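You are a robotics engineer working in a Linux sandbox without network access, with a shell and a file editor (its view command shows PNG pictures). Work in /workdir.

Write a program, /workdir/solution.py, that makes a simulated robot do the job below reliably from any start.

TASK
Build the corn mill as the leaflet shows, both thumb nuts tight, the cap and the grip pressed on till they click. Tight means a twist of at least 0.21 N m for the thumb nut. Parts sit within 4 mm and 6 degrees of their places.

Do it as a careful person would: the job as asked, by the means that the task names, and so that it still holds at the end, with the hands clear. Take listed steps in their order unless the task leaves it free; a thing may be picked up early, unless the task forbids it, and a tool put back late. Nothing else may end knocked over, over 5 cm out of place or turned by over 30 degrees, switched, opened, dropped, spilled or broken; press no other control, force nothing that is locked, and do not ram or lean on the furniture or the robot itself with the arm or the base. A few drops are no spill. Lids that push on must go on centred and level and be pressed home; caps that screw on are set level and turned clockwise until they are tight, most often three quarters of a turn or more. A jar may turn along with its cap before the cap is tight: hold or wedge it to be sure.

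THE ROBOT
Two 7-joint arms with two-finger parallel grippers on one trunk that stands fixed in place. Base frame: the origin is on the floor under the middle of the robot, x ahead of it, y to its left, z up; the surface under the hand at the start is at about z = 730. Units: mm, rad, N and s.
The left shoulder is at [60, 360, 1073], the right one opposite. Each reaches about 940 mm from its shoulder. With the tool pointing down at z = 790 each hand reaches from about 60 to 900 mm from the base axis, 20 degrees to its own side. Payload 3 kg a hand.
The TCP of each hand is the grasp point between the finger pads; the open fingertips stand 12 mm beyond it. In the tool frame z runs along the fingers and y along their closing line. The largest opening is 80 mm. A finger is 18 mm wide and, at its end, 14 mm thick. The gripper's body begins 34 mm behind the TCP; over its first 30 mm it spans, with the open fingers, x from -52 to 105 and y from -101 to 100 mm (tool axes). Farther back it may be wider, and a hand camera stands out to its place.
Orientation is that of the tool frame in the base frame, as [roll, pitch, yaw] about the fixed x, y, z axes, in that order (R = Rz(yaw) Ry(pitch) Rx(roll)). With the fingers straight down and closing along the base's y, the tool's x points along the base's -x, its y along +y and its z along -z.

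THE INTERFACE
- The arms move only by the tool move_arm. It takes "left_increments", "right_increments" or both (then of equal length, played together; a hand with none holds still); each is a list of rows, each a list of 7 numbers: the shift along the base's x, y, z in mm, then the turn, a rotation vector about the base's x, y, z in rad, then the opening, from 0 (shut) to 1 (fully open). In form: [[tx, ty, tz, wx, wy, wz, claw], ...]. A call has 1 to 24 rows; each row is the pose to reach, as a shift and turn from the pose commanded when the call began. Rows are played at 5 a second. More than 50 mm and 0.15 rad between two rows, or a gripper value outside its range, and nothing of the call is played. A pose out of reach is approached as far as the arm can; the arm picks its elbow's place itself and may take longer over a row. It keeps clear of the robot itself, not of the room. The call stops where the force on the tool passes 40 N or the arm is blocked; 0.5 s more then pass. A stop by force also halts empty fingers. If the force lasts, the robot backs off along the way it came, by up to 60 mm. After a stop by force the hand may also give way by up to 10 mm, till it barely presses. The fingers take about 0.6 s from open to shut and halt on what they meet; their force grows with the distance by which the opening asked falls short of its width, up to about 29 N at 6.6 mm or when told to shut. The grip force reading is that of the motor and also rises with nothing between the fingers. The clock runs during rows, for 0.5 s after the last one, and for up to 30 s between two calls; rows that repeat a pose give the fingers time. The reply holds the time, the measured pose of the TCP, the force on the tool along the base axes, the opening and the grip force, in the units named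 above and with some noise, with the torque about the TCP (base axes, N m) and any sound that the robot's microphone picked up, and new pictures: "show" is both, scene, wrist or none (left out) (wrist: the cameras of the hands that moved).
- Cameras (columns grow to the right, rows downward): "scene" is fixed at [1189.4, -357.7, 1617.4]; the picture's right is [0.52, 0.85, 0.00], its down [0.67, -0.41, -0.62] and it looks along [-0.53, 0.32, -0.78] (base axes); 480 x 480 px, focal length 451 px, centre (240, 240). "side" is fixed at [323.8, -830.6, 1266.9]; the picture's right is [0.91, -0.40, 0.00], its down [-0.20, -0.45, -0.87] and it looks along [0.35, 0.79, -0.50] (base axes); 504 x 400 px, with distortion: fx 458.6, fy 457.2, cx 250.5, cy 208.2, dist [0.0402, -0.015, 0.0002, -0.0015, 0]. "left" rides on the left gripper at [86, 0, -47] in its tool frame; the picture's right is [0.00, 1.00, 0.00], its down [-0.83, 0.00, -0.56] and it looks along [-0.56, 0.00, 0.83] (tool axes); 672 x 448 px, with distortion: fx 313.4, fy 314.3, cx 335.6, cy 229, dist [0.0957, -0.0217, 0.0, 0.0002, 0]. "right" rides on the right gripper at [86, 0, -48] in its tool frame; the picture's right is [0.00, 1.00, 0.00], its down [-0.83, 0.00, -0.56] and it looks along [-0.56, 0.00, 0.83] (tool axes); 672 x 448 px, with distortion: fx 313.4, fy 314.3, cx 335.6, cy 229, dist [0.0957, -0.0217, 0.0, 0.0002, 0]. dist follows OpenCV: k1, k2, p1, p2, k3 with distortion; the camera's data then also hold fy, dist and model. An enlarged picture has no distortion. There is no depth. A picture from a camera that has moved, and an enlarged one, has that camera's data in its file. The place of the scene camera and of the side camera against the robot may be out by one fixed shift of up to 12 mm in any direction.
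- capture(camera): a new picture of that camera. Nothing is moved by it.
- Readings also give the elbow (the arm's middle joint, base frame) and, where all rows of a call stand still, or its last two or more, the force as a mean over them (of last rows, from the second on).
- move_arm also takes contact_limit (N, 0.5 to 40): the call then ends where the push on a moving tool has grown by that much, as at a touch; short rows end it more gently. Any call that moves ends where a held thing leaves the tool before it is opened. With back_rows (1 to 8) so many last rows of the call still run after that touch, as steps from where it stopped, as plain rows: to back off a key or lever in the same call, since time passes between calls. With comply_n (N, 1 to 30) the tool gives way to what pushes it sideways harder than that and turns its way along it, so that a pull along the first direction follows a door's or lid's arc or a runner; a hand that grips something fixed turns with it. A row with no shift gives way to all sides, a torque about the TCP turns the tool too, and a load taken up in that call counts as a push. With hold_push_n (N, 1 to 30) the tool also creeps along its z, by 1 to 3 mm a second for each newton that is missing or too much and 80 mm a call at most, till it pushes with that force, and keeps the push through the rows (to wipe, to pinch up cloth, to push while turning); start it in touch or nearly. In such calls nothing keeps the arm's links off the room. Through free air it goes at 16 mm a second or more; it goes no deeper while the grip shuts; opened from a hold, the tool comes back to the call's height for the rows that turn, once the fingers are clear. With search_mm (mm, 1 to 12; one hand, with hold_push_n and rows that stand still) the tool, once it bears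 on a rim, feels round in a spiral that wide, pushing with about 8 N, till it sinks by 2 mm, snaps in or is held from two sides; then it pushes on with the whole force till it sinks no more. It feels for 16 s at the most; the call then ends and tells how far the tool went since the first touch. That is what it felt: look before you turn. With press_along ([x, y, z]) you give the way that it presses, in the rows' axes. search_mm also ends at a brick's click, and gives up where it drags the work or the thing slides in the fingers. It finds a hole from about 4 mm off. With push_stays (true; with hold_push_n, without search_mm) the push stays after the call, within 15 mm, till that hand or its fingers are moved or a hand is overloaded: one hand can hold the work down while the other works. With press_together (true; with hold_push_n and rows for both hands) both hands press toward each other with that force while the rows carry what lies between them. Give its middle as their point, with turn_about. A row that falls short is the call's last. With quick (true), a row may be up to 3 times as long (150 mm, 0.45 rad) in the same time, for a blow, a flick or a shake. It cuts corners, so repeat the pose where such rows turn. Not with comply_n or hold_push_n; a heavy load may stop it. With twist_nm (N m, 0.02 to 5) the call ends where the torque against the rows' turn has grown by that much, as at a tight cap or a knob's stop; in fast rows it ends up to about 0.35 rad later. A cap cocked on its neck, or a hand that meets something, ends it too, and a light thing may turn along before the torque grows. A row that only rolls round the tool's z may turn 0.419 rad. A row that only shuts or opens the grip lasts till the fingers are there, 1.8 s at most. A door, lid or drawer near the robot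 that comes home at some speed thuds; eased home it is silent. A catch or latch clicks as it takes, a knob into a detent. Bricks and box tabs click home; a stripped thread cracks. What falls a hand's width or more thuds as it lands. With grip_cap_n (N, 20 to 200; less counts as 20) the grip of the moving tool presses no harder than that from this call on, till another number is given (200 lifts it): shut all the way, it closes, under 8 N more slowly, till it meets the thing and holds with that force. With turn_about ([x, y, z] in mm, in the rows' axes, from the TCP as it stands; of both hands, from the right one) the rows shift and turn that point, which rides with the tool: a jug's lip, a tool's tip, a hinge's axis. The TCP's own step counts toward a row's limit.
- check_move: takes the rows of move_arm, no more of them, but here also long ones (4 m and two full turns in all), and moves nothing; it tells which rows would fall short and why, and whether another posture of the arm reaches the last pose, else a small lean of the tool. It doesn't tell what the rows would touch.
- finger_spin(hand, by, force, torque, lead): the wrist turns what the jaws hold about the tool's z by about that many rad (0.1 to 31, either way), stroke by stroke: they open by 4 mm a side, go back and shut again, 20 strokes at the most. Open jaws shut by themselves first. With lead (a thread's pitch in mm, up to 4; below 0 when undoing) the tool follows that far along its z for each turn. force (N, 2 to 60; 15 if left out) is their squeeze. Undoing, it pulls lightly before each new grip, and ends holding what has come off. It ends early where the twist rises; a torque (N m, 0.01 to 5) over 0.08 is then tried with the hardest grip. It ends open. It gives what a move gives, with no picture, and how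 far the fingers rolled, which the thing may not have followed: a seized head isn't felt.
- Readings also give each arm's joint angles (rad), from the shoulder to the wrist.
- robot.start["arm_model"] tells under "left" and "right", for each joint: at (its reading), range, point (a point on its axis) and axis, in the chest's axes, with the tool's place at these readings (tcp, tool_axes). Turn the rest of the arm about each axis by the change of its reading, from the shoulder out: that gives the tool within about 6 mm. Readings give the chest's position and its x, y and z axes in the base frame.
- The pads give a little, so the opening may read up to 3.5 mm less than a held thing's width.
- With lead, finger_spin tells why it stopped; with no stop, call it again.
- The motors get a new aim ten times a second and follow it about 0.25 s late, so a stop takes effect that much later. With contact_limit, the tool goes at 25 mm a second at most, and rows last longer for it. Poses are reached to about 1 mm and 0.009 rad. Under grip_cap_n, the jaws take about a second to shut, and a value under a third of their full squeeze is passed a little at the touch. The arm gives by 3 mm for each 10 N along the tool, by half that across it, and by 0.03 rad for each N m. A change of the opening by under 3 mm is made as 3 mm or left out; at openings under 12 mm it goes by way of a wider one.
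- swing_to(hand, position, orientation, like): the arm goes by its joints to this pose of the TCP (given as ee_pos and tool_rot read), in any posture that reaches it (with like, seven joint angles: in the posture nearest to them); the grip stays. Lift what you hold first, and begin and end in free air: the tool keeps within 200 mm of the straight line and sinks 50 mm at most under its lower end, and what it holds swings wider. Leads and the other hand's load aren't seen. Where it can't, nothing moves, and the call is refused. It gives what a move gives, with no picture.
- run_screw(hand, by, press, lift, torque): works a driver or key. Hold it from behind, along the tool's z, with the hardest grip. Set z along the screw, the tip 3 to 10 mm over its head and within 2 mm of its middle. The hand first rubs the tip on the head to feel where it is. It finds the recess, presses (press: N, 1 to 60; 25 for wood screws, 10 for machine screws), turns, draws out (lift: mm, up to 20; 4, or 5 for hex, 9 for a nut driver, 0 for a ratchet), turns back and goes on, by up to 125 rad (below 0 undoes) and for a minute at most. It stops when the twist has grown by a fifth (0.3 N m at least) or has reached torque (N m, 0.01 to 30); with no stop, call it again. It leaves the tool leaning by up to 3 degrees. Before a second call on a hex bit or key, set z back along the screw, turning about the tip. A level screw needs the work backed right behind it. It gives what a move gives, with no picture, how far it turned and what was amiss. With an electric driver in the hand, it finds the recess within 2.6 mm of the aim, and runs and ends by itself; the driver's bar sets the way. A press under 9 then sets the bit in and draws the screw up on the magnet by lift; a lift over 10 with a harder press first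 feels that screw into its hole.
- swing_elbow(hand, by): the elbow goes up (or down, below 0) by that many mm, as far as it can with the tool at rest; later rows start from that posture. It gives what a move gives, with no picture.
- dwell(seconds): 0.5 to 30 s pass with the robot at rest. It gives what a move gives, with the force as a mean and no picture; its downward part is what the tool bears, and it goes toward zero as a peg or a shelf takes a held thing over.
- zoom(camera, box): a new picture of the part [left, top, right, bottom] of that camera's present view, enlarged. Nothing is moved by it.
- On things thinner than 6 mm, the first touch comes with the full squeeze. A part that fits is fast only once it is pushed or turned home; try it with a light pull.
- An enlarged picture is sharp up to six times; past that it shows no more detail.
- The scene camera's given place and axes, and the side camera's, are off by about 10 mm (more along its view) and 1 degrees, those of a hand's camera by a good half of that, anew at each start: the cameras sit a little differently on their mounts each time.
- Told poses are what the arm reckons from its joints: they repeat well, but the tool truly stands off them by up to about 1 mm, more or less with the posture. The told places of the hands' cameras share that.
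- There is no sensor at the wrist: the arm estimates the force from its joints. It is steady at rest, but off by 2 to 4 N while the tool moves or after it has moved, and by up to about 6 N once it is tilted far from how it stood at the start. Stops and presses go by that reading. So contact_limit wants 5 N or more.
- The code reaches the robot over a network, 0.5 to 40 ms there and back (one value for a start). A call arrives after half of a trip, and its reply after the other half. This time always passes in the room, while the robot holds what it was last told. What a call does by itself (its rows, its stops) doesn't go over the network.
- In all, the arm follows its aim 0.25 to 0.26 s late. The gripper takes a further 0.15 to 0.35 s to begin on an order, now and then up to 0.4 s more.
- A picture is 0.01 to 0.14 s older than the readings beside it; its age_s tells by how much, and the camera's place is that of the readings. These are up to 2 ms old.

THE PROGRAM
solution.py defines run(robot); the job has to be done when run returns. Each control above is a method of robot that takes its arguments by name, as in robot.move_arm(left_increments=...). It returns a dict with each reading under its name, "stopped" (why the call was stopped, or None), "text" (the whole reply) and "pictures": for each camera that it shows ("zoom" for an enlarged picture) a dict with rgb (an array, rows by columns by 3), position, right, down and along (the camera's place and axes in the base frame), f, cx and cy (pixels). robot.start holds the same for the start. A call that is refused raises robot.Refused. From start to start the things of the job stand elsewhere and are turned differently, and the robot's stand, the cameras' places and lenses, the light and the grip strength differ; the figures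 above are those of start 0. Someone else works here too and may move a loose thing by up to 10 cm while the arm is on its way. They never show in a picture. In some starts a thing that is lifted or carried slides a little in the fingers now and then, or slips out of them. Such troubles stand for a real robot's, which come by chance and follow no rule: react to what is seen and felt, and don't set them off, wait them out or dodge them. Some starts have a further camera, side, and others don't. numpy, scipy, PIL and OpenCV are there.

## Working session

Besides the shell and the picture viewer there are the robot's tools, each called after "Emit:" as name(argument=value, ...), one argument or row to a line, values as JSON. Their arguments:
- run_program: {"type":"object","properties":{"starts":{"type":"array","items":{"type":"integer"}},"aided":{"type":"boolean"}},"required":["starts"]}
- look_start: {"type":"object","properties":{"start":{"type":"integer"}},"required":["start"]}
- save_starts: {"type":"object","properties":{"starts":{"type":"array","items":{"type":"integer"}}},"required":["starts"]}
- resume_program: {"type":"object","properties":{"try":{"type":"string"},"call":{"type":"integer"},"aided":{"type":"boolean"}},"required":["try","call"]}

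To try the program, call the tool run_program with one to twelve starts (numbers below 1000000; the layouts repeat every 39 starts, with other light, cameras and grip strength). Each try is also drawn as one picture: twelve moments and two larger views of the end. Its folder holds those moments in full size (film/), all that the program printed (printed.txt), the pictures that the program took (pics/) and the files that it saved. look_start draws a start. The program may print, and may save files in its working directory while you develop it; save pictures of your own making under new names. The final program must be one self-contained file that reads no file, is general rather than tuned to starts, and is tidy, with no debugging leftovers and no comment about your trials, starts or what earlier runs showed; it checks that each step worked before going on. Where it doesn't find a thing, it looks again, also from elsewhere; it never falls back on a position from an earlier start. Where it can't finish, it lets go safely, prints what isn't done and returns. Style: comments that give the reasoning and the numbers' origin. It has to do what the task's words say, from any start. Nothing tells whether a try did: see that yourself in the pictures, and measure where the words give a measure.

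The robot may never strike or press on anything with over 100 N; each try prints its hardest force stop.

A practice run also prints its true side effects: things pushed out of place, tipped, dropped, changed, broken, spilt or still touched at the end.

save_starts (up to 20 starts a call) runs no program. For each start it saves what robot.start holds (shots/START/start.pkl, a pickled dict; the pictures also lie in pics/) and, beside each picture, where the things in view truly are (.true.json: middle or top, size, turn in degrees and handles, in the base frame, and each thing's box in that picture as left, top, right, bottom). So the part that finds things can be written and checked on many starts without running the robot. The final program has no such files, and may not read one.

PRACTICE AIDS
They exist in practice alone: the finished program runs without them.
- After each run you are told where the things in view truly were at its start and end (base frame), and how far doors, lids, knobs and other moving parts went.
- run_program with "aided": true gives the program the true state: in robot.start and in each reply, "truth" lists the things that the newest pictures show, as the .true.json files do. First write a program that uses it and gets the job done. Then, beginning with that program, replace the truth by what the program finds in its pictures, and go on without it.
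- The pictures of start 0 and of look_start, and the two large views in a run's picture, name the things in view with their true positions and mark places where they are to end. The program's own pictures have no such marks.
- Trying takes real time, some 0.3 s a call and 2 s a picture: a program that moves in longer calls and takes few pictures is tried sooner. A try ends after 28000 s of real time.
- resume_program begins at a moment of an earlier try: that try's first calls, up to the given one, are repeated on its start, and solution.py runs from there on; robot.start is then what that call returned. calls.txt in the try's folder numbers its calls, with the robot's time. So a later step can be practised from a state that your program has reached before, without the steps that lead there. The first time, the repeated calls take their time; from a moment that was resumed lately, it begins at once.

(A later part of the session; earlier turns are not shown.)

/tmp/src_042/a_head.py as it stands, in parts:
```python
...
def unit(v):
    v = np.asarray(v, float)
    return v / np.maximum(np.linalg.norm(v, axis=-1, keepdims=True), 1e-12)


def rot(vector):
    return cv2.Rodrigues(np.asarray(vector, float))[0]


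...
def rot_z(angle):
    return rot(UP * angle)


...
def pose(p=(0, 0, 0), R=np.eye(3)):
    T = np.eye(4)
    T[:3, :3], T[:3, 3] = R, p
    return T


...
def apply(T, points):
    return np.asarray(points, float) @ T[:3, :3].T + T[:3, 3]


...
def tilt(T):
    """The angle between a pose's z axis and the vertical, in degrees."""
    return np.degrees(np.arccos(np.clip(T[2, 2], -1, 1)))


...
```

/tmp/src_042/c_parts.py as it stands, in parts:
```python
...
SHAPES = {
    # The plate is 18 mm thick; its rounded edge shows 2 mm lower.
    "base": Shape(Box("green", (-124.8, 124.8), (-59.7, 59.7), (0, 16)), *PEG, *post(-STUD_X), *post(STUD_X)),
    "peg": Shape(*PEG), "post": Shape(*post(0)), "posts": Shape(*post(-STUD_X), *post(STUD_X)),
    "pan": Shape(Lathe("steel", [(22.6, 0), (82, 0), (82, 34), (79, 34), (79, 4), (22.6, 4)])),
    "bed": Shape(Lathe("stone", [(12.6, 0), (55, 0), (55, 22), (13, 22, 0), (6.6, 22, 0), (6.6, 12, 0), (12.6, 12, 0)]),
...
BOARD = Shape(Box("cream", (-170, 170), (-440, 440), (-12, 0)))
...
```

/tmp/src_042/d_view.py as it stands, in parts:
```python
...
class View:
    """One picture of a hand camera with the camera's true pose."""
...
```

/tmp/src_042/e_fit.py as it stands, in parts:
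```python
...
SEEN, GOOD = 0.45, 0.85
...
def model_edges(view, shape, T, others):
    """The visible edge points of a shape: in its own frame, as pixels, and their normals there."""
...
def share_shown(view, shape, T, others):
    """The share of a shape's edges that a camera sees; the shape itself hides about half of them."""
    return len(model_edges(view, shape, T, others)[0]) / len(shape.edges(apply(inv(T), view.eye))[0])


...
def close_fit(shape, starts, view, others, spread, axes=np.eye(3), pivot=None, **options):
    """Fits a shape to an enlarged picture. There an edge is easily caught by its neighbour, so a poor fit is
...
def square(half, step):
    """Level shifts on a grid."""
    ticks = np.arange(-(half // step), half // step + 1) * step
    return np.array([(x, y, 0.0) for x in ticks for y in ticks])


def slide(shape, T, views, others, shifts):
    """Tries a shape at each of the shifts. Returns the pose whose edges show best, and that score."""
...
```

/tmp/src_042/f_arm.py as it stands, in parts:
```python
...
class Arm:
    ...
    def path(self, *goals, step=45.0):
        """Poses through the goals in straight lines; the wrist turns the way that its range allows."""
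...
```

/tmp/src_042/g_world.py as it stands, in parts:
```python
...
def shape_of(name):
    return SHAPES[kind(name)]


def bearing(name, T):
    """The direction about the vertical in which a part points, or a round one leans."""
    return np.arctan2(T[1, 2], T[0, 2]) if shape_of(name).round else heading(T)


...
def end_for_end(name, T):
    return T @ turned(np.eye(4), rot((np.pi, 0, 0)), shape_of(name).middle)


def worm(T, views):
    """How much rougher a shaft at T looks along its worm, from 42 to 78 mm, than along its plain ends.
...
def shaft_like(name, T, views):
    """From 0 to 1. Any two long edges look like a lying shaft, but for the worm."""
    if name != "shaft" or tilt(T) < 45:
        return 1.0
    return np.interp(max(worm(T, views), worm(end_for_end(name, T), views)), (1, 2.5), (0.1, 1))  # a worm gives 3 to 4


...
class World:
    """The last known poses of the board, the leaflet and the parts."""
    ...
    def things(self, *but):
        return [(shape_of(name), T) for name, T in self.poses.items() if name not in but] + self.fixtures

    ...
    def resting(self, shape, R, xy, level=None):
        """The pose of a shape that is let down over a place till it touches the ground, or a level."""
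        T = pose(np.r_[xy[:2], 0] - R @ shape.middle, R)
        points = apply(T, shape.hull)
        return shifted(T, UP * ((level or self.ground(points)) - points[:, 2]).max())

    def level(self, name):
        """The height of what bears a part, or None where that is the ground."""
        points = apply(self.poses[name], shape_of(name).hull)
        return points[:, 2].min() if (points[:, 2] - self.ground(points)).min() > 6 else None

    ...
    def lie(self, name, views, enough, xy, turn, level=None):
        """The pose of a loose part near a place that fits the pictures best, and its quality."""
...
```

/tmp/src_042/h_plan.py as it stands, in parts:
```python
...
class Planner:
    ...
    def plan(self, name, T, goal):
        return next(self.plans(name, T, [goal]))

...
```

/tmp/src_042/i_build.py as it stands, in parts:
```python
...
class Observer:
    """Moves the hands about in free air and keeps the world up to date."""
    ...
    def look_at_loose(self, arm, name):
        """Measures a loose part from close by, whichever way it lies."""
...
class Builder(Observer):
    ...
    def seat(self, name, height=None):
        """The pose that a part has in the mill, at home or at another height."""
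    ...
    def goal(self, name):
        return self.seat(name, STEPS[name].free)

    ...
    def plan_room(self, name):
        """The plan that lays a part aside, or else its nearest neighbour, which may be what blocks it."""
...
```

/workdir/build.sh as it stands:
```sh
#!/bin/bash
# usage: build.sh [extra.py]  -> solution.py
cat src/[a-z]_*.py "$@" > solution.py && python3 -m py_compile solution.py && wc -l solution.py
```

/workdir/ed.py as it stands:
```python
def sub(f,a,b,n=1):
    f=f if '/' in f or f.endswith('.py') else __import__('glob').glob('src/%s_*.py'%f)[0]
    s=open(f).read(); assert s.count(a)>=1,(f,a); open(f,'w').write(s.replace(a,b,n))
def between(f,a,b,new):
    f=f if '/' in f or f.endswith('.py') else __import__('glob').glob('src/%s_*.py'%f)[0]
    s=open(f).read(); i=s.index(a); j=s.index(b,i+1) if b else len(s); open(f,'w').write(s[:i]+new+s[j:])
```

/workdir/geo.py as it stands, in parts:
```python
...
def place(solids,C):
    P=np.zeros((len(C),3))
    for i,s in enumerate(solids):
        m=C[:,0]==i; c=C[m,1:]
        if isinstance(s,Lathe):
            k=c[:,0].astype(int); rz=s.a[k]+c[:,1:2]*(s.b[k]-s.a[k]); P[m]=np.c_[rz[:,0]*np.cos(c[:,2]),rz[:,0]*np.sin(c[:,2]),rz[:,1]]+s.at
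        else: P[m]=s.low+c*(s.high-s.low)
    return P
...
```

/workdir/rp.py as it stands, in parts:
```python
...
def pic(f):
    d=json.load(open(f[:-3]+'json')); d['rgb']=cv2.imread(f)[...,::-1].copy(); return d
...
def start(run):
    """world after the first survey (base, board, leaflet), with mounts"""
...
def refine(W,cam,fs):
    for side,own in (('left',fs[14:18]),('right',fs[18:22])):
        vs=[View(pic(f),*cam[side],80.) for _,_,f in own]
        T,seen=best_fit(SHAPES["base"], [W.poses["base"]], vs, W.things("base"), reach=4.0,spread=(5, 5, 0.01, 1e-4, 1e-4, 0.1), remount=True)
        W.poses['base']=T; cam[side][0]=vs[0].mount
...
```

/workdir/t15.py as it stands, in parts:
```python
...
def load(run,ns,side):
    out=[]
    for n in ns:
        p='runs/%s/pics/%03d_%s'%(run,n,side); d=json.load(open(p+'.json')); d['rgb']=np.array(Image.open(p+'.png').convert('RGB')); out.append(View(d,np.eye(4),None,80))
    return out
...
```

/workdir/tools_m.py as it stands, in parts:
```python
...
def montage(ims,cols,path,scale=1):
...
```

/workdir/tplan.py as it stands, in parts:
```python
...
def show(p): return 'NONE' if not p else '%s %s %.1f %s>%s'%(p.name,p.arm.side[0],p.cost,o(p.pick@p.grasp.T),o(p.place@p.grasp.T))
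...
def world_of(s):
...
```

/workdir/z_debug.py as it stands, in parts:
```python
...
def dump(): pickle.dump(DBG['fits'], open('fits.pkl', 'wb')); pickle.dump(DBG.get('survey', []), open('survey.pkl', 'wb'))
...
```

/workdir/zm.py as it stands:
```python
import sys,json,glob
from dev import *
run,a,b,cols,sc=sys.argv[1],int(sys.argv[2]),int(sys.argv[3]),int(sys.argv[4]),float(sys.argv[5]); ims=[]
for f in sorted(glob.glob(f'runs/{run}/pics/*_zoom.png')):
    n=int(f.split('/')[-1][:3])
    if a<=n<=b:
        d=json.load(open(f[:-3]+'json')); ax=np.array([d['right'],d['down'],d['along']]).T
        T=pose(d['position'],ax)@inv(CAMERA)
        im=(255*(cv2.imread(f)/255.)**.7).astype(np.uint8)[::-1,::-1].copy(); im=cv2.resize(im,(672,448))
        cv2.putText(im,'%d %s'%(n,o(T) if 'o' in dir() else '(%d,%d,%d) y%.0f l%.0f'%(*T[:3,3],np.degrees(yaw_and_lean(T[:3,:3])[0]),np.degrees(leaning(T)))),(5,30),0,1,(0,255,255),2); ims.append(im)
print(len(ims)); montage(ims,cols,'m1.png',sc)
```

Emit:
run_program(
  starts=[701,745,757,812,866,921],
)

```text
start 701: the program ran to its end; ended at 655 s after 366 calls; force stops 0; side effects: none; picture: runs/042_start701/film.png
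truly, at the start (base frame, mm): mill base middle [588.0, 35.0, 823.0], turned -105.0 degrees; masa pan middle [550.0, 270.0, 759.0], turned -90.0 degrees; bed stone middle [720.0, 245.0, 763.0], turned -90.0 degrees; runner stone middle [733.0, 419.0, 763.0], turned 41.0 degrees; corn hopper middle [535.0, -200.0, 767.0], turned -90.0 degrees; feed shaft middle [590.0, 410.0, 812.0], turned -90.0 degrees; mill bridge middle [735.0, 25.0, 755.0], turned -90.0 degrees; red nylon bush middle [413.0, 325.0, 739.0], turned -158.0 degrees; mill crank middle [806.0, -331.0, 758.0], turned 32.0 degrees; thumb nut middle [660.0, -165.0, 750.0], turned -90.0 degrees; thumb nut middle [765.0, -239.0, 750.0], turned -85.0 degrees; black shaft cap middle [713.0, -180.0, 751.0], turned -63.0 degrees; wooden grip middle [708.0, -354.0, 763.0], turned -69.0 degrees; dial middle [540.0, -660.0, 948.0], turned to 0.0 degrees (shut 0.0, open 355.0); kitchen timer middle [540.0, -660.0, 917.0], turned -100.0 degrees; cream prep board middle [620.0, 25.0, 749.0], turned -90.0 degrees
truly, at the end (base frame, mm): mill base middle [588.0, 35.0, 823.0], turned -105.0 degrees; masa pan middle [589.0, 35.0, 778.0], turned -73.0 degrees; bed stone middle [589.0, 35.0, 803.0], turned -131.0 degrees; runner stone middle [589.0, 35.0, 825.0], turned -44.0 degrees; corn hopper middle [589.0, 35.0, 851.0], turned -82.0 degrees; feed shaft middle [589.0, 35.0, 865.0], turned -128.0 degrees; mill bridge middle [588.0, 35.0, 887.0], turned -104.0 degrees; red nylon bush middle [589.0, 35.0, 893.0], turned 119.0 degrees; mill crank middle [559.0, 43.0, 921.0], turned -105.0 degrees; thumb nut middle [615.0, 139.0, 900.0], turned -70.0 degrees; thumb nut middle [561.0, -70.0, 900.0], turned 25.0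 degrees; black shaft cap middle [588.0, 35.0, 935.0], turned -62.0 degrees; wooden grip middle [525.0, 52.0, 932.0], turned -31.0 degrees; dial middle [540.0, -660.0, 948.0], turned to 0.0 degrees (shut 0.0, open 355.0); kitchen timer middle [540.0, -660.0, 917.0], turned -100.0 degrees; kitchen scale middle [800.0, -670.0, 909.0], turned -86.0 degrees
truly, parts that move: dial turns from 0 (shut) to 355 (open) degrees: 0 at the start, 0 to 0 on the way, 0 at the end
All parts are built in.

start 745: the program ran to its end; ended at 771 s after 396 calls; force stops 0; side effects: none; picture: runs/042_start745/film.png
truly, at the start (base frame, mm): mill base middle [650.0, -25.0, 823.0], turned -90.0 degrees; masa pan middle [600.0, 220.0, 759.0], turned -90.0 degrees; bed stone middle [770.0, 195.0, 763.0], turned -90.0 degrees; runner stone middle [832.0, 383.0, 763.0], turned 174.0 degrees; corn hopper middle [616.0, -290.0, 767.0], turned 14.0 degrees; feed shaft middle [640.0, 360.0, 812.0], turned -90.0 degrees; mill bridge middle [785.0, -25.0, 755.0], turned -90.0 degrees; red nylon bush middle [551.0, 387.0, 751.0], turned 21.0 degrees; mill crank middle [747.0, -407.0, 762.0], turned 177.0 degrees; thumb nut middle [749.0, -182.0, 750.0], turned 120.0 degrees; thumb nut middle [671.0, -481.0, 745.0], turned 175.0 degrees; black shaft cap middle [817.0, -217.0, 751.0], turned 159.0 degrees; wooden grip middle [621.0, -430.0, 763.0], turned 80.0 degrees; cream prep board middle [670.0, -25.0, 749.0], turned -90.0 degrees
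truly, at the end (base frame, mm): mill base middle [650.0, -25.0, 823.0], turned -90.0 degrees; masa pan middle [650.0, -25.0, 778.0], turned -71.0 degrees; bed stone middle [650.0, -24.0, 803.0], turned -130.0 degrees; runner stone middle [650.0, -24.0, 825.0], turned 122.0 degrees; corn hopper middle [650.0, -24.0, 851.0], turned 46.0 degrees; feed shaft middle [444.0, 263.0, 743.0], turned 58.0 degrees; mill bridge middle [444.0, -25.0, 735.0], turned -90.0 degrees; red nylon bush middle [551.0, 387.0, 751.0], turned 21.0 degrees; mill crank middle [747.0, -407.0, 762.0], turned 177.0 degrees; thumb nut middle [749.0, -182.0, 750.0], turned 120.0 degrees; thumb nut middle [671.0, -481.0, 745.0], turned 175.0 degrees; black shaft cap middle [817.0, -217.0, 751.0], turned 159.0 degrees; wooden grip middle [621.0, -430.0, 763.0], turned 80.0 degrees; kitchen timer middle [590.0, -710.0, 917.0], turned -100.0 degrees; kitchen scale middle [850.0, -720.0, 909.0], turned -86.0 degrees
Trouble: the shaft slipped out of the fingers
Trouble: the shaft is not where it was
Trouble: the shaft is not where it was
Trouble: the shaft is not where it was
Trouble: the shaft is not where it was
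Trouble: the shaft is not where it was
Trouble: the shaft is not where it was
Trouble: the shaft is not where it was
Not built in: shaft, bridge, nut1, nut2, bush, crank, cap, grip
given up after 8 tries: the shaft is not where it was

start 757: the program ran to its end; ended at 764 s after 414 calls; force stops 0; side effects: none; picture: runs/042_start757/film.png
truly, at the start (base frame, mm): mill base middle [650.0, -25.0, 823.0], turned -90.0 degrees; masa pan middle [528.0, 226.0, 759.0], turned 111.0 degrees; bed stone middle [770.0, 195.0, 763.0], turned -90.0 degrees; runner stone middle [783.0, 400.0, 763.0], turned -19.0 degrees; corn hopper middle [525.0, -253.0, 767.0], turned -64.0 degrees; feed shaft middle [640.0, 360.0, 812.0], turned -90.0 degrees; mill bridge middle [785.0, -25.0, 755.0], turned -90.0 degrees; red nylon bush middle [586.0, 374.0, 751.0], turned 20.0 degrees; mill crank middle [731.0, -345.0, 762.0], turned -84.0 degrees; thumb nut middle [710.0, -215.0, 750.0], turned -90.0 degrees; thumb nut middle [705.0, -402.0, 750.0], turned -94.0 degrees; black shaft cap middle [785.0, -225.0, 751.0], turned -90.0 degrees; wooden grip middle [869.0, -304.0, 742.0], turned 87.0 degrees; cream prep board middle [670.0, -25.0, 749.0], turned -90.0 degrees
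truly, at the end (base frame, mm): mill base middle [650.0, -25.0, 823.0], turned -90.0 degrees; masa pan middle [651.0, -25.0, 778.0], turned 128.0 degrees; bed stone middle [651.0, -25.0, 803.0], turned -123.0 degrees; runner stone middle [651.0, -25.0, 825.0], turned -121.0 degrees; corn hopper middle [652.0, -25.0, 851.0], turned -20.0 degrees; feed shaft middle [651.0, -25.0, 864.0], turned -116.0 degrees; mill bridge middle [651.0, -26.0, 887.0], turned -90.0 degrees; red nylon bush middle [651.0, -26.0, 893.0], turned -51.0 degrees; mill crank middle [621.0, -25.0, 921.0], turned -90.0 degrees; thumb nut middle [650.0, -133.0, 900.0], turned -158.0 degrees; thumb nut middle [650.0, 83.0, 900.0], turned -16.0 degrees; black shaft cap middle [651.0, -25.0, 933.0], turned 9.0 degrees; wooden grip middle [586.0, -24.0, 933.0], turned 115.0 degrees; kitchen timer middle [590.0, -710.0, 917.0], turned -100.0 degrees; kitchen scale tare button middle [768.0, -781.0, 919.0], slid to -0.0 (shut 0.0, open 2.0); kitchen scale middle [850.0, -720.0, 909.0], turned -86.0 degrees
truly, parts that move: kitchen scale tare button slides from 0 (shut) to 2 (open) mm: -0 at the start, -0 to -0 on the way, -0 at the end; dial turns from 0 (shut) to 355 (open) degrees: 0 at the start, 0 to 0 on the way, 0 at the end
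Trouble: the bush slipped out of the fingers
All parts are built in.

start 812: the program ran to its end; ended at 630 s after 345 calls; force stops 0; side effects: none; picture: runs/042_start812/film.png
truly, at the start (base frame, mm): mill base middle [600.0, -25.0, 823.0], turned -90.0 degrees; masa pan middle [530.0, 210.0, 759.0], turned 177.0 degrees; bed stone middle [720.0, 195.0, 763.0], turned -90.0 degrees; runner stone middle [782.0, 347.0, 763.0], turned -160.0 degrees; corn hopper middle [503.0, -251.0, 767.0], turned 165.0 degrees; feed shaft middle [590.0, 360.0, 812.0], turned -90.0 degrees; mill bridge middle [735.0, -25.0, 755.0], turned -90.0 degrees; red nylon bush middle [411.0, 375.0, 739.0], turned 143.0 degrees; mill crank middle [737.0, -414.0, 762.0], turned -65.0 degrees; thumb nut middle [648.0, -207.0, 750.0], turned -59.0 degrees; thumb nut middle [751.0, -247.0, 750.0], turned -40.0 degrees; black shaft cap middle [741.0, -194.0, 751.0], turned 113.0 degrees; wooden grip middle [641.0, -421.0, 763.0], turned -1.0 degrees; cream prep board middle [620.0, -25.0, 749.0], turned -90.0 degrees; dial middle [540.0, -710.0, 948.0], turned to 0.0 degrees (shut 0.0, open 355.0); kitchen timer middle [540.0, -710.0, 917.0], turned -100.0 degrees
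truly, at the end (base frame, mm): mill base middle [600.0, -25.0, 823.0], turned -90.0 degrees; masa pan middle [600.0, -25.0, 778.0], turned 81.0 degrees; bed stone middle [601.0, -25.0, 803.0], turned -120.0 degrees; runner stone middle [600.0, -25.0, 825.0], turned 161.0 degrees; corn hopper middle [601.0, -25.0, 851.0], turned -151.0 degrees; feed shaft middle [601.0, -25.0, 865.0], turned -115.0 degrees; mill bridge middle [601.0, -24.0, 887.0], turned -90.0 degrees; red nylon bush middle [601.0, -24.0, 893.0], turned 56.0 degrees; mill crank middle [570.0, -24.0, 921.0], turned -91.0 degrees; thumb nut middle [600.0, -133.0, 900.0], turned -122.0 degrees; thumb nut middle [600.0, 83.0, 900.0], turned 22.0 degrees; black shaft cap middle [600.0, -24.0, 934.0], turned 166.0 degrees; wooden grip middle [535.0, -23.0, 932.0], turned 40.0 degrees; dial middle [540.0, -710.0, 948.0], turned to 0.0 degrees (shut 0.0, open 355.0); kitchen timer middle [540.0, -710.0, 917.0], turned -100.0 degrees; kitchen scale middle [800.0, -720.0, 909.0], turned -86.0 degrees
truly, parts that move: dial turns from 0 (shut) to 355 (open) degrees: 0 at the start, 0 to 0 on the way, 0 at the end
All parts are built in.

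start 866: the program ran to its end; ended at 614 s after 350 calls; force stops 0; side effects: none; picture: runs/042_start866/film.png
truly, at the start (base frame, mm): mill base middle [600.0, -25.0, 823.0], turned -90.0 degrees; masa pan middle [550.0, 220.0, 759.0], turned -90.0 degrees; bed stone middle [720.0, 195.0, 763.0], turned -90.0 degrees; runner stone middle [741.0, 364.0, 763.0], turned -2.0 degrees; corn hopper middle [437.0, -160.0, 764.0], turned -164.0 degrees; feed shaft middle [590.0, 360.0, 812.0], turned -90.0 degrees; mill bridge middle [735.0, -25.0, 755.0], turned -90.0 degrees; red nylon bush middle [415.0, 304.0, 739.0], turned -19.0 degrees; mill crank middle [650.0, -291.0, 762.0], turned 128.0 degrees; thumb nut middle [633.0, -187.0, 750.0], turned -134.0 degrees; thumb nut middle [651.0, -457.0, 750.0], turned 136.0 degrees; black shaft cap middle [735.0, -225.0, 751.0], turned -90.0 degrees; wooden grip middle [742.0, -357.0, 763.0], turned 101.0 degrees; cream prep board middle [620.0, -25.0, 749.0], turned -90.0 degrees
truly, at the end (base frame, mm): mill base middle [600.0, -25.0, 823.0], turned -90.0 degrees; masa pan middle [600.0, -26.0, 778.0], turned 146.0 degrees; bed stone middle [601.0, -26.0, 803.0], turned -129.0 degrees; runner stone middle [601.0, -26.0, 825.0], turned -25.0 degrees; corn hopper middle [602.0, -27.0, 851.0], turned -129.0 degrees; feed shaft middle [601.0, -26.0, 865.0], turned -122.0 degrees; mill bridge middle [601.0, -25.0, 887.0], turned -90.0 degrees; red nylon bush middle [601.0, -25.0, 893.0], turned -103.0 degrees; mill crank middle [570.0, -25.0, 921.0], turned -91.0 degrees; thumb nut middle [600.0, -133.0, 900.0], turned 170.0 degrees; thumb nut middle [600.0, 83.0, 900.0], turned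 158.0 degrees; black shaft cap middle [600.0, -26.0, 934.0], turned -23.0 degrees; wooden grip middle [535.0, -25.0, 933.0], turned 141.0 degrees; kitchen scale middle [800.0, -720.0, 909.0], turned -86.0 degrees
All parts are built in.

start 921: the program ran to its end; ended at 621 s after 341 calls; force stops 0; side effects: none; picture: runs/042_start921/film.png
truly, at the start (base frame, mm): mill base middle [650.0, 25.0, 823.0], turned -90.0 degrees; masa pan middle [600.0, 270.0, 759.0], turned -90.0 degrees; bed stone middle [770.0, 245.0, 763.0], turned -90.0 degrees; runner stone middle [739.0, 477.0, 761.0], turned -75.0 degrees; corn hopper middle [611.0, -255.0, 767.0], turned -145.0 degrees; feed shaft middle [640.0, 410.0, 812.0], turned -90.0 degrees; mill bridge middle [785.0, 25.0, 755.0], turned -90.0 degrees; red nylon bush middle [461.0, 328.0, 739.0], turned -103.0 degrees; mill crank middle [788.0, -364.0, 762.0], turned -122.0 degrees; thumb nut middle [819.0, -191.0, 750.0], turned 179.0 degrees; thumb nut middle [758.0, -231.0, 750.0], turned -42.0 degrees; black shaft cap middle [803.0, -142.0, 751.0], turned -156.0 degrees; wooden grip middle [681.0, -391.0, 763.0], turned 32.0 degrees; cream prep board middle [670.0, 25.0, 749.0], turned -90.0 degrees
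truly, at the end (base frame, mm): mill base middle [650.0, 25.0, 823.0], turned -90.0 degrees; masa pan middle [650.0, 24.0, 778.0], turned 160.0 degrees; bed stone middle [651.0, 25.0, 803.0], turned -136.0 degrees; runner stone middle [651.0, 24.0, 825.0], turned 140.0 degrees; corn hopper middle [651.0, 24.0, 851.0], turned -98.0 degrees; feed shaft middle [651.0, 25.0, 865.0], turned -124.0 degrees; mill bridge middle [649.0, 24.0, 887.0], turned -90.0 degrees; red nylon bush middle [650.0, 25.0, 892.0], turned 172.0 degrees; mill crank middle [620.0, 25.0, 921.0], turned -90.0 degrees; thumb nut middle [650.0, -83.0, 900.0], turned 129.0 degrees; thumb nut middle [650.0, 133.0, 900.0], turned -61.0 degrees; black shaft cap middle [650.0, 25.0, 934.0], turned 141.0 degrees; wooden grip middle [585.0, 25.0, 933.0], turned 65.0 degrees; kitchen scale middle [850.0, -670.0, 909.0], turned -86.0 degrees
All parts are built in.
```

```bash
cd /workdir; export OMP_NUM_THREADS=1 OPENBLAS_NUM_THREADS=1; python3 zm.py 042_start745 120 600 4 0.55; ls runs/042_start745/pics | grep png | awk -F_ '{printf "%s%s ", $1, substr($2,1,1)}'
```

```text
21
000l 000r 000s 000s 003l 005l 008l 010l 013l 015l 017l 020r 022r 024r 026r 029r 031r 033r 037l 040l 042l 047l 053r 055r 058r 062r 066z 069z 076z 084z 090z 091z 093z 099z 102z 108z 109z 110z 116z 119z 125z 126z 127z 133z 138z 144z 145z 146z 152z 156z 165l 167l 169l 171l 173l 176l 178l 180r 182r 184r 186r 188r 191r 193r 197z 199z 206z 215z 220l 222l 224l 226l 228l 231l 233l 235r 237r 239r 241r 243r 245r 247r 252z 257l 259l 261l 263l 266l 268l 270l 272r 274r 276r 278r 280r 282r 284r 289z 294l 296l 298l 300l 302l 304l 307l 309r 311r 313r 315r 317r 319r 321r 324z 326z 331l 333l 335l 337l 339l 341l 343l 345r 347r 349r 352r 354r 356r 358r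 362z 366l 368l 370l 372l 374l 376l 378l 381r 383r 385r 387r 389r 392r 394r 398z 402l 404l 406l 408l 410l 412l 414l 416r 418r 420r 422r 424r 426r 428r 431z 
```

View /workdir/m1.png

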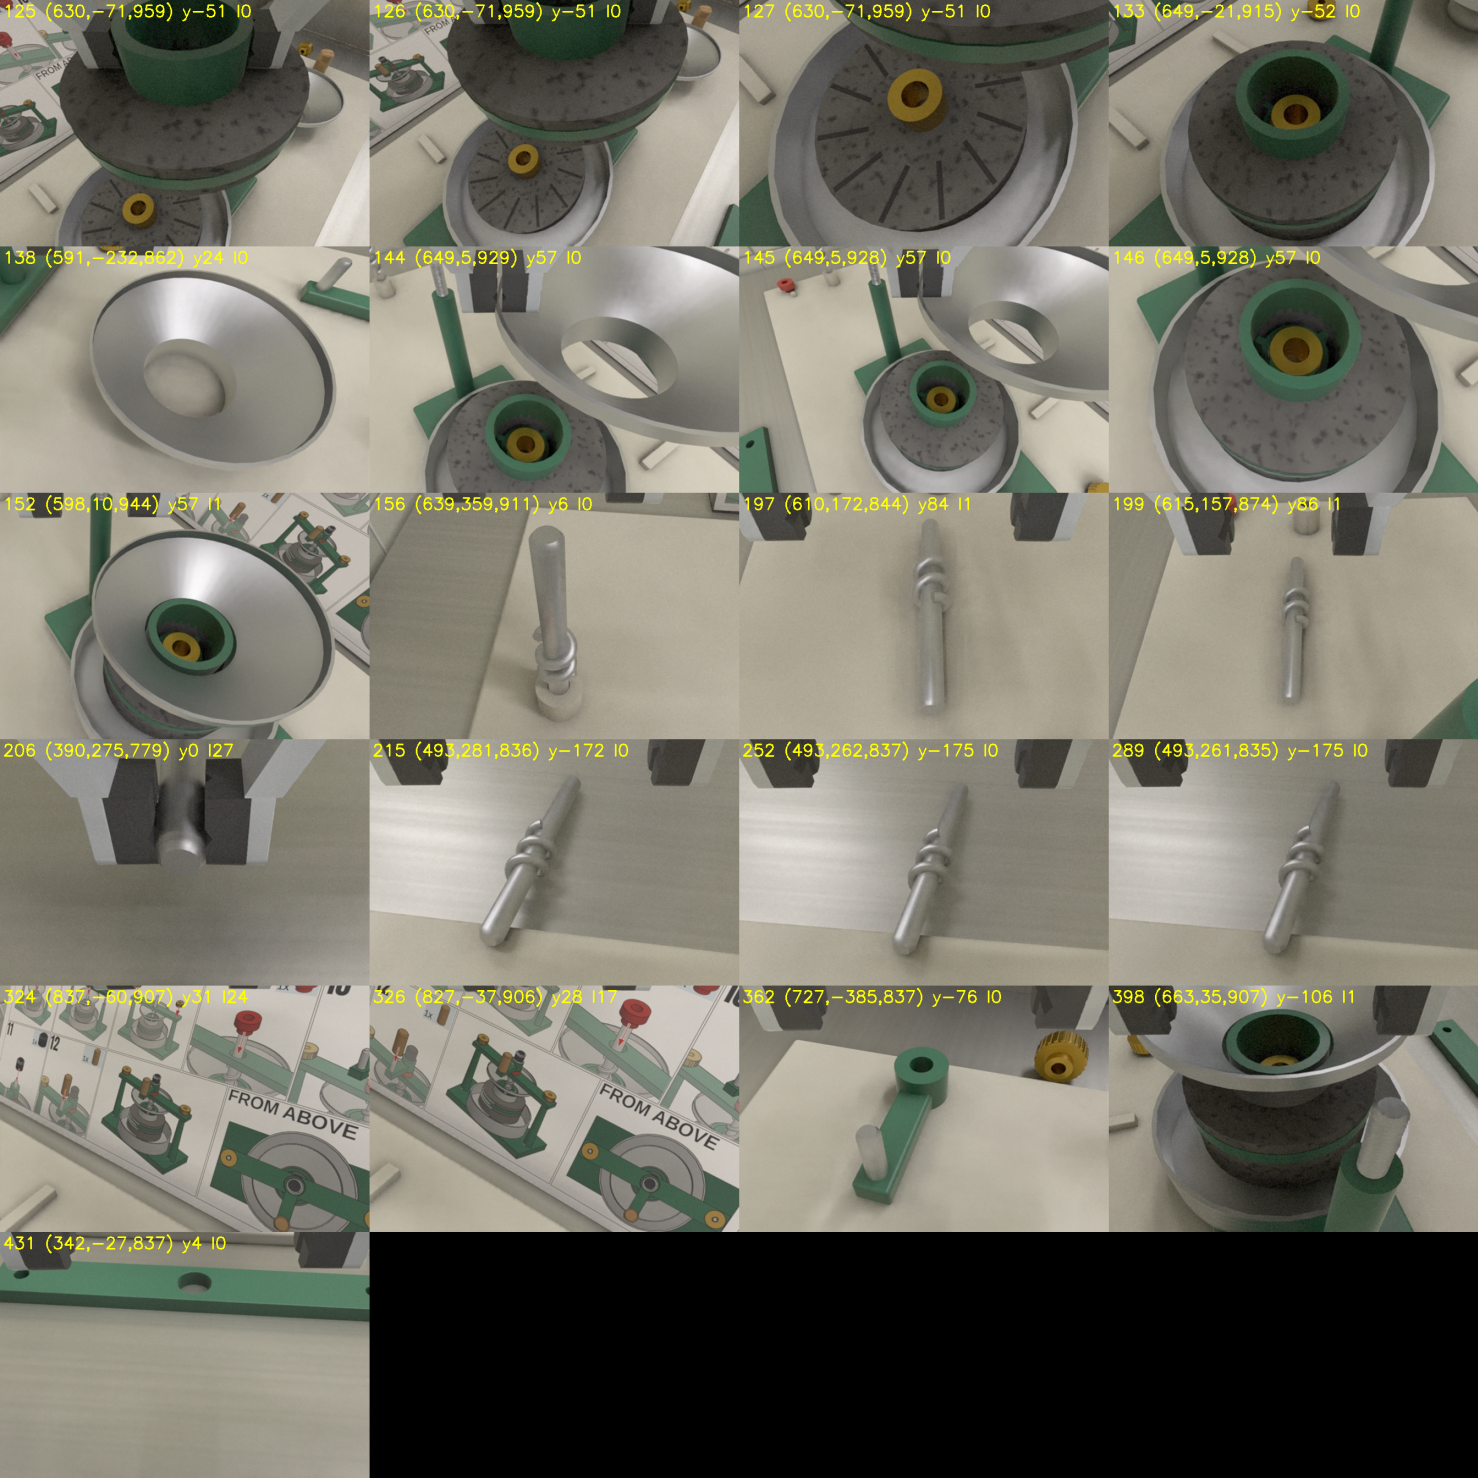

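View /workdir/runs/042_start745/film.png

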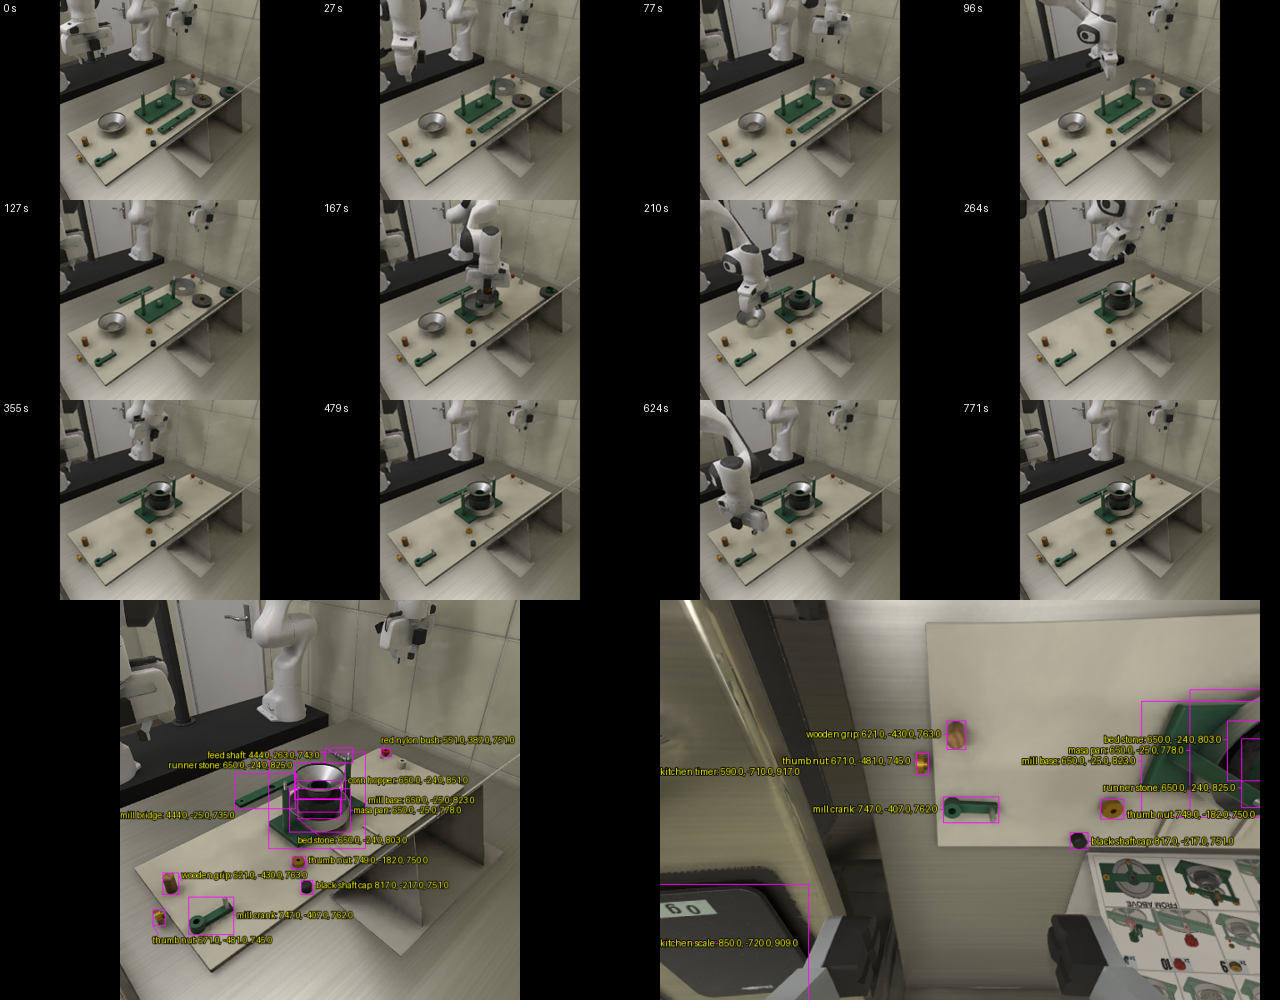

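```bash
cd /workdir; export OMP_NUM_THREADS=1 OPENBLAS_NUM_THREADS=1; cat > t745.py <<'E'
from rp import *
import os
run='042_start745'
if not os.path.exists('/tmp/w745.pkl'):
    W,cam,views,fs=start(run); refine(W,cam,fs); pickle.dump((W.poses,W.board,cam),open('/tmp/w745.pkl','wb'))
poses,board,cam=pickle.load(open('/tmp/w745.pkl','rb')); W=World(); W.poses=poses; W.board=board
print(board[:3,3],BOARD.solids[0].high)
sh=shape_of('shaft'); ims=[]
for n in (215,252,289):
    f=f'runs/{run}/pics/{n}_zoom.png'; V=View(pic(f),*cam['left'],60.); im=cv2.imread(f); c=[]
    for t in np.arange(0,0.5,0.05):
        T=pose((444,263,743),rot_z(np.pi+t)@rot((0,np.radians(95),0)))@pose(-sh.middle)
        c.append(slide(sh,T,[V],[],square(9,1.)))
    c.sort(key=lambda p:-p[1])
    T,s=max((close_fit(sh,[T],V,[],(4,4,2,.1,.1,.1),axes=T[:3,:3],reach=5.) for T,_ in c[:3]),key=lambda p:p[1])
    print(n,apply(T,sh.middle).round(),T[:3,2].round(2),round(s,2),worm(T,[V]),worm(end_for_end('shaft',T),[V]),shaft_like('shaft',T,[V]))
    for p in model_edges(V,sh,T,[])[1]: cv2.circle(im,(int(p[0]),int(p[1])),1,(0,0,255),-1)
    ims.append(im)
montage(ims,3,'m1.png',0.8)
E
time python3 t745.py; cat > t745b.py <<'E'
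from tplan import *
B=world_of(4); W=B.world
for n in ('pan','bed','runner','hopper'): W.poses[n]=B.seat(n); W.built.append(n)
W.poses['bridge']=pose((444,-25,730),rot_z(np.pi/2))
sh=shape_of('shaft')
for xy,t in (((615,235),-np.pi/2),((444,263),np.pi+.25),((420,275),np.pi),((570,260),np.pi),((600,275),np.pi),((650,275),np.pi),((700,275),np.pi)):
    T=W.resting(sh,rot_z(t)@rot((0,np.pi/2,0)),np.array(xy)); W.poses['shaft']=T
    t0=time.time(); p=B.planner.plan('shaft',T,B.goal('shaft')); print(xy,round(t,2),show(p),round(time.time()-t0,1))
E
time python3 t745b.py
```

```text
[669.48 -24.8  741.59] [170. 440.   0.]
215 [448. 257. 744.] [-0.98 -0.07 -0.16] 0.42 2.0879412 1.9040205 0.7527647018432617
252 [444. 256. 741.] [-0.99  0.01 -0.11] 0.43 2.4098418 2.1708884 0.945905065536499
289 [445. 257. 724.] [-0.94  0.05 -0.34] 0.53 0.8956668 1.7350231 0.5410138845443726
(615, 235) -1.57 NONE 0.2
(444, 263) 3.39 shaft l 3.1 (386,248,751 y-166 l27)>(648,-21,923 y-60 l63) 0.2
(420, 275) 3.14 shaft r 5.2 (358,275,747 y180 l36)>(645,-29,926 y45 l54) 0.8
(570, 260) 3.14 shaft r 5.0 (507,260,758 y180 l45)>(646,-28,926 y45 l45) 0.9
(600, 275) 3.14 shaft r 5.1 (537,275,758 y180 l45)>(646,-28,926 y45 l45) 0.9
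(650, 275) 3.14 shaft r 5.5 (589,275,759 y-0 l27)>(653,-30,924 y-60 l63) 1.2
(700, 275) 3.14 shaft l 4.0 (639,275,759 y180 l27)>(646,-19,924 y-60 l63) 0.6
real	0m11.151s
user	0m11.660s
sys	0m0.325s

real	0m5.089s
user	0m5.039s
sys	0m0.040s
```

View /workdir/m1.png

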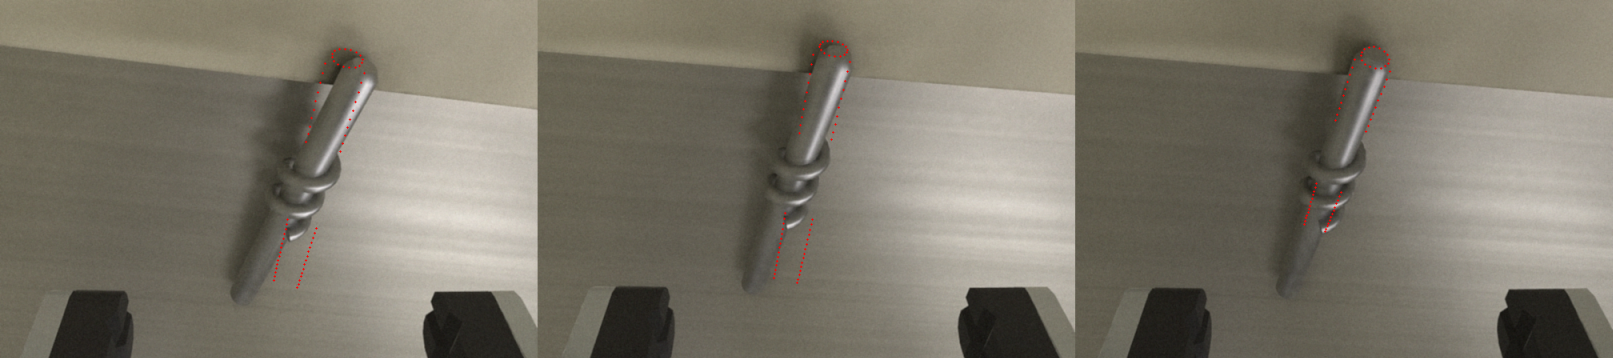

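```bash
cd /workdir; export OMP_NUM_THREADS=1 OPENBLAS_NUM_THREADS=1; cat > /tmp/e4.py <<'E'
from ed import sub
sub('i','''        if found[1] < GOOD:
            again = world.lie(name, [view], GOOD, apply(T, shape.middle), bearing(name, T), world.level(name))
            # Seen along its length, a lying shaft looks much like a standing one.
            risen = name == "shaft" and tilt(again[0]) < 45 < tilt(T)
            found = again if again[1] > found[1] + (0.25 if risen else 0.04) else found
''','''        if found[1] < GOOD and name == "shaft" and tilt(T) > 45:
            found = max(found, *map(refit, world.rolled(T, view)),
                        key=lambda pair: pair[1] * shaft_like(name, pair[0], [view]))
        elif found[1] < GOOD:
            again = world.lie(name, [view], GOOD, apply(T, shape.middle), bearing(name, T), world.level(name))
            found = again if again[1] > found[1] + 0.04 else found
''')
sub('i','''        """Measures a part with an upright hand, from where one of its ends shows best. Returns the arm."""''',
'''        """Measures a part with an upright hand, from where one of its ends shows best, or the shaft's
        whole length. Returns the arm."""''')
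sub('i','''                merit = (share_shown(lens, shape, T, self.world.things(name)) + abs(unit(lens.eye - middle) @ T[:3, 2])
''','''                end_on = abs(unit(lens.eye - middle) @ T[:3, 2]) * (-1 if name == "shaft" else 1)
                merit = (share_shown(lens, shape, T, self.world.things(name)) + end_on
''')
sub('g','''    def places(self, name, views, in_mill):''','''    def rolled(self, T, view):
        """The likeliest poses of a lying shaft near T. It rolls on its worm, which also swings it round,
        and it rests on either end, or with one end on the board."""
        shape, others = SHAPES["shaft"], self.things("shaft")
        middle = apply(T, shape.middle)
        starts = [pose(middle, rot_z(bearing("shaft", T) + turn) @ rot((0, np.pi / 2 + tip, 0))) @ pose(-shape.middle)
                  for turn in np.arange(-8, 9) * 0.05 for tip in (-0.1, 0, 0.1)]
        found = [slide(shape, start, [view], others, square(24, 1.5)) for start in starts]
        return [T for T, _ in sorted(found, key=lambda pair: -pair[1])[:5]]

    def places(self, name, views, in_mill):''')
sub('h','''        if name == "shaft":  # it does not stand by itself
            ways = [((90, 0), (90, 0))]
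''','''        rows = (-225, -250, -285)
        if name == "shaft":  # it does not stand by itself, and hardly shows on the steel of the table
            ways, rows = [((90, 0), (90, 0))], (-80, -30, 20)
''')
sub('h','''itertools.product((-225, -250, -285), range(-300, 301, 50), turns)''','''itertools.product(rows, range(-300, 301, 50), turns)''')
sub('h','''        """Free places for a part on the table in front of the board, the best first: the pose in which
        it is let go, and the one into which it then falls."""''','''        """Free places for a part, mostly on the table in front of the board, the best first: the pose in
        which it is let go, and the one into which it then falls."""''')
E
PYTHONPATH=. python3 /tmp/e4.py; ./build.sh; cat > t745.py <<'E'
from rp import *
sh=shape_of('shaft'); ims=[]
class A:
    def __init__(s,view): s.v=view
    def zoom(s,*a): return s.v
L=lambda mid,turn:pose(mid,rot_z(turn)@rot((0,np.pi/2,0)))@pose(-sh.middle)
for run,pk,cases in (('042_start745','/tmp/w745.pkl',((215,60,L((444,275,750),np.pi)),(252,60,L((444,262,750),np.pi+.08)),(289,60,L((444,262,745),np.pi+.08)),(197,60,L((615,225,752),-np.pi/2)),(199,34,L((615,225,752),-np.pi/2)))),
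   ('040_start503','/tmp/w503.pkl',((259,60,L((444,225,750),np.pi)),(429,60,L((444,225,750),np.pi)),(433,34,L((444,225,745),np.pi)),(203,34,L((600,205,758),-np.pi/2-.1))))):
  poses,board,cam=pickle.load(open(pk,'rb')); W=World(); W.poses=poses; W.board=board
  O=Observer.__new__(Observer); O.world=W
  for n,gap,T0 in cases:
    f=f'runs/{run}/pics/{n}_zoom.png'; V=View(pic(f),*cam['left'],gap); im=cv2.imread(f); W.poses['shaft']=T0; t0=time.time()
    try:
        O.look_at_loose(A(V),'shaft'); T=W.poses['shaft']
        s=close_fit(sh,[T],V,W.things('shaft'),(.1,.1,.1,.001,.001,.001))[1]
        print(n,apply(T,sh.middle).round(1),T[:3,2].round(2),round(s,2),worm(T,[V]),worm(end_for_end('shaft',T),[V]),round(time.time()-t0,1))
        for p in model_edges(V,sh,T,[])[1]: cv2.circle(im,(int(p[0]),int(p[1])),1,(0,0,255),-1)
    except Trouble as t: print(n,t)
    ims.append(im)
montage(ims,3,'m1.png',0.7)
E
python3 t745.py & cat > t745b.py <<'E'
from tplan import *
for lay,cases in ((4,(((615,235),-np.pi/2),((600,240),np.pi/2),((640,250),0))),(35,(((600,205),-np.pi/2-.1),((560,300),0.7)))):
  B=world_of(lay); W=B.world
  for n in ('pan','bed','runner','hopper'): W.poses[n]=B.seat(n); W.built.append(n)
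  W.poses['bridge']=pose((444,-25,730),rot_z(np.pi/2))
  sh=shape_of('shaft')
  for xy,t in cases:
    T=W.resting(sh,rot_z(t)@rot((0,np.pi/2,0)),np.array(xy)); W.poses['shaft']=T
    t0=time.time(); p=B.planner.plan('shaft',T,B.goal('shaft')); print(xy,round(t,2),show(p))
    if not p:
        p=B.plan_room('shaft'); print('   aside',show(p),round(time.time()-t0,1))
        if p: W.poses['shaft']=p.place; print('   then',apply(p.place,sh.middle).round(),p.place[:3,2].round(1),show(B.planner.plan('shaft',p.place,B.goal('shaft'))))
E
python3 t745b.py; wait
```

```text
2202 solution.py
(615, 235) -1.57 NONE
   aside shaft l 1.1 (615,180,757 y-90 l0)>(535,225,757 y180 l0) 1.8
   then [590. 225. 754.] [-1.  0.  0.] shaft r 4.8 (527,225,758 y180 l45)>(646,-28,926 y45 l45)
(600, 240) 1.57 shaft l 4.2 (600,300,759 y90 l27)>(646,-19,924 y-60 l63)
(640, 250) 0 shaft l 3.7 (700,250,759 y-0 l27)>(646,-19,924 y-60 l63)
(600, 205) -1.67 NONE
   aside NONE 1.3
(560, 300) 0.7 shaft l 4.4 (606,338,759 y40 l27)>(646,30,924 y-60 l63)
215 [444.1 264.2 743.9] [-0.99  0.13 -0.11] 0.84 3.4643912 1.7982565 2.8
252 [444.6 264.  744.3] [-0.98  0.13 -0.11] 0.65 3.7536008 1.9005519 2.8
289 [442.6 264.3 744. ] [-0.99  0.15 -0.05] 0.64 3.846263 1.871093 3.0
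197 [620.4 226.  753. ] [-0.08 -0.99 -0.07] 0.54 3.509756 1.0605823 4.1
199 [620.6 224.3 753.5] [-0.08 -1.    0.02] 0.58 4.0379453 1.0883559 4.0
259 [445.7 224.1 745.3] [-0.99 -0.   -0.14] 0.61 4.361839 2.2964334 2.7
429 [441.7 224.2 745.8] [-1.    0.   -0.03] 0.51 4.389184 1.6927316 2.7
433 the shaft is not where it was
203 [602.7 205.9 757.9] [-0.1  -0.98  0.15] 0.75 3.4893098 1.0644231 3.9
```

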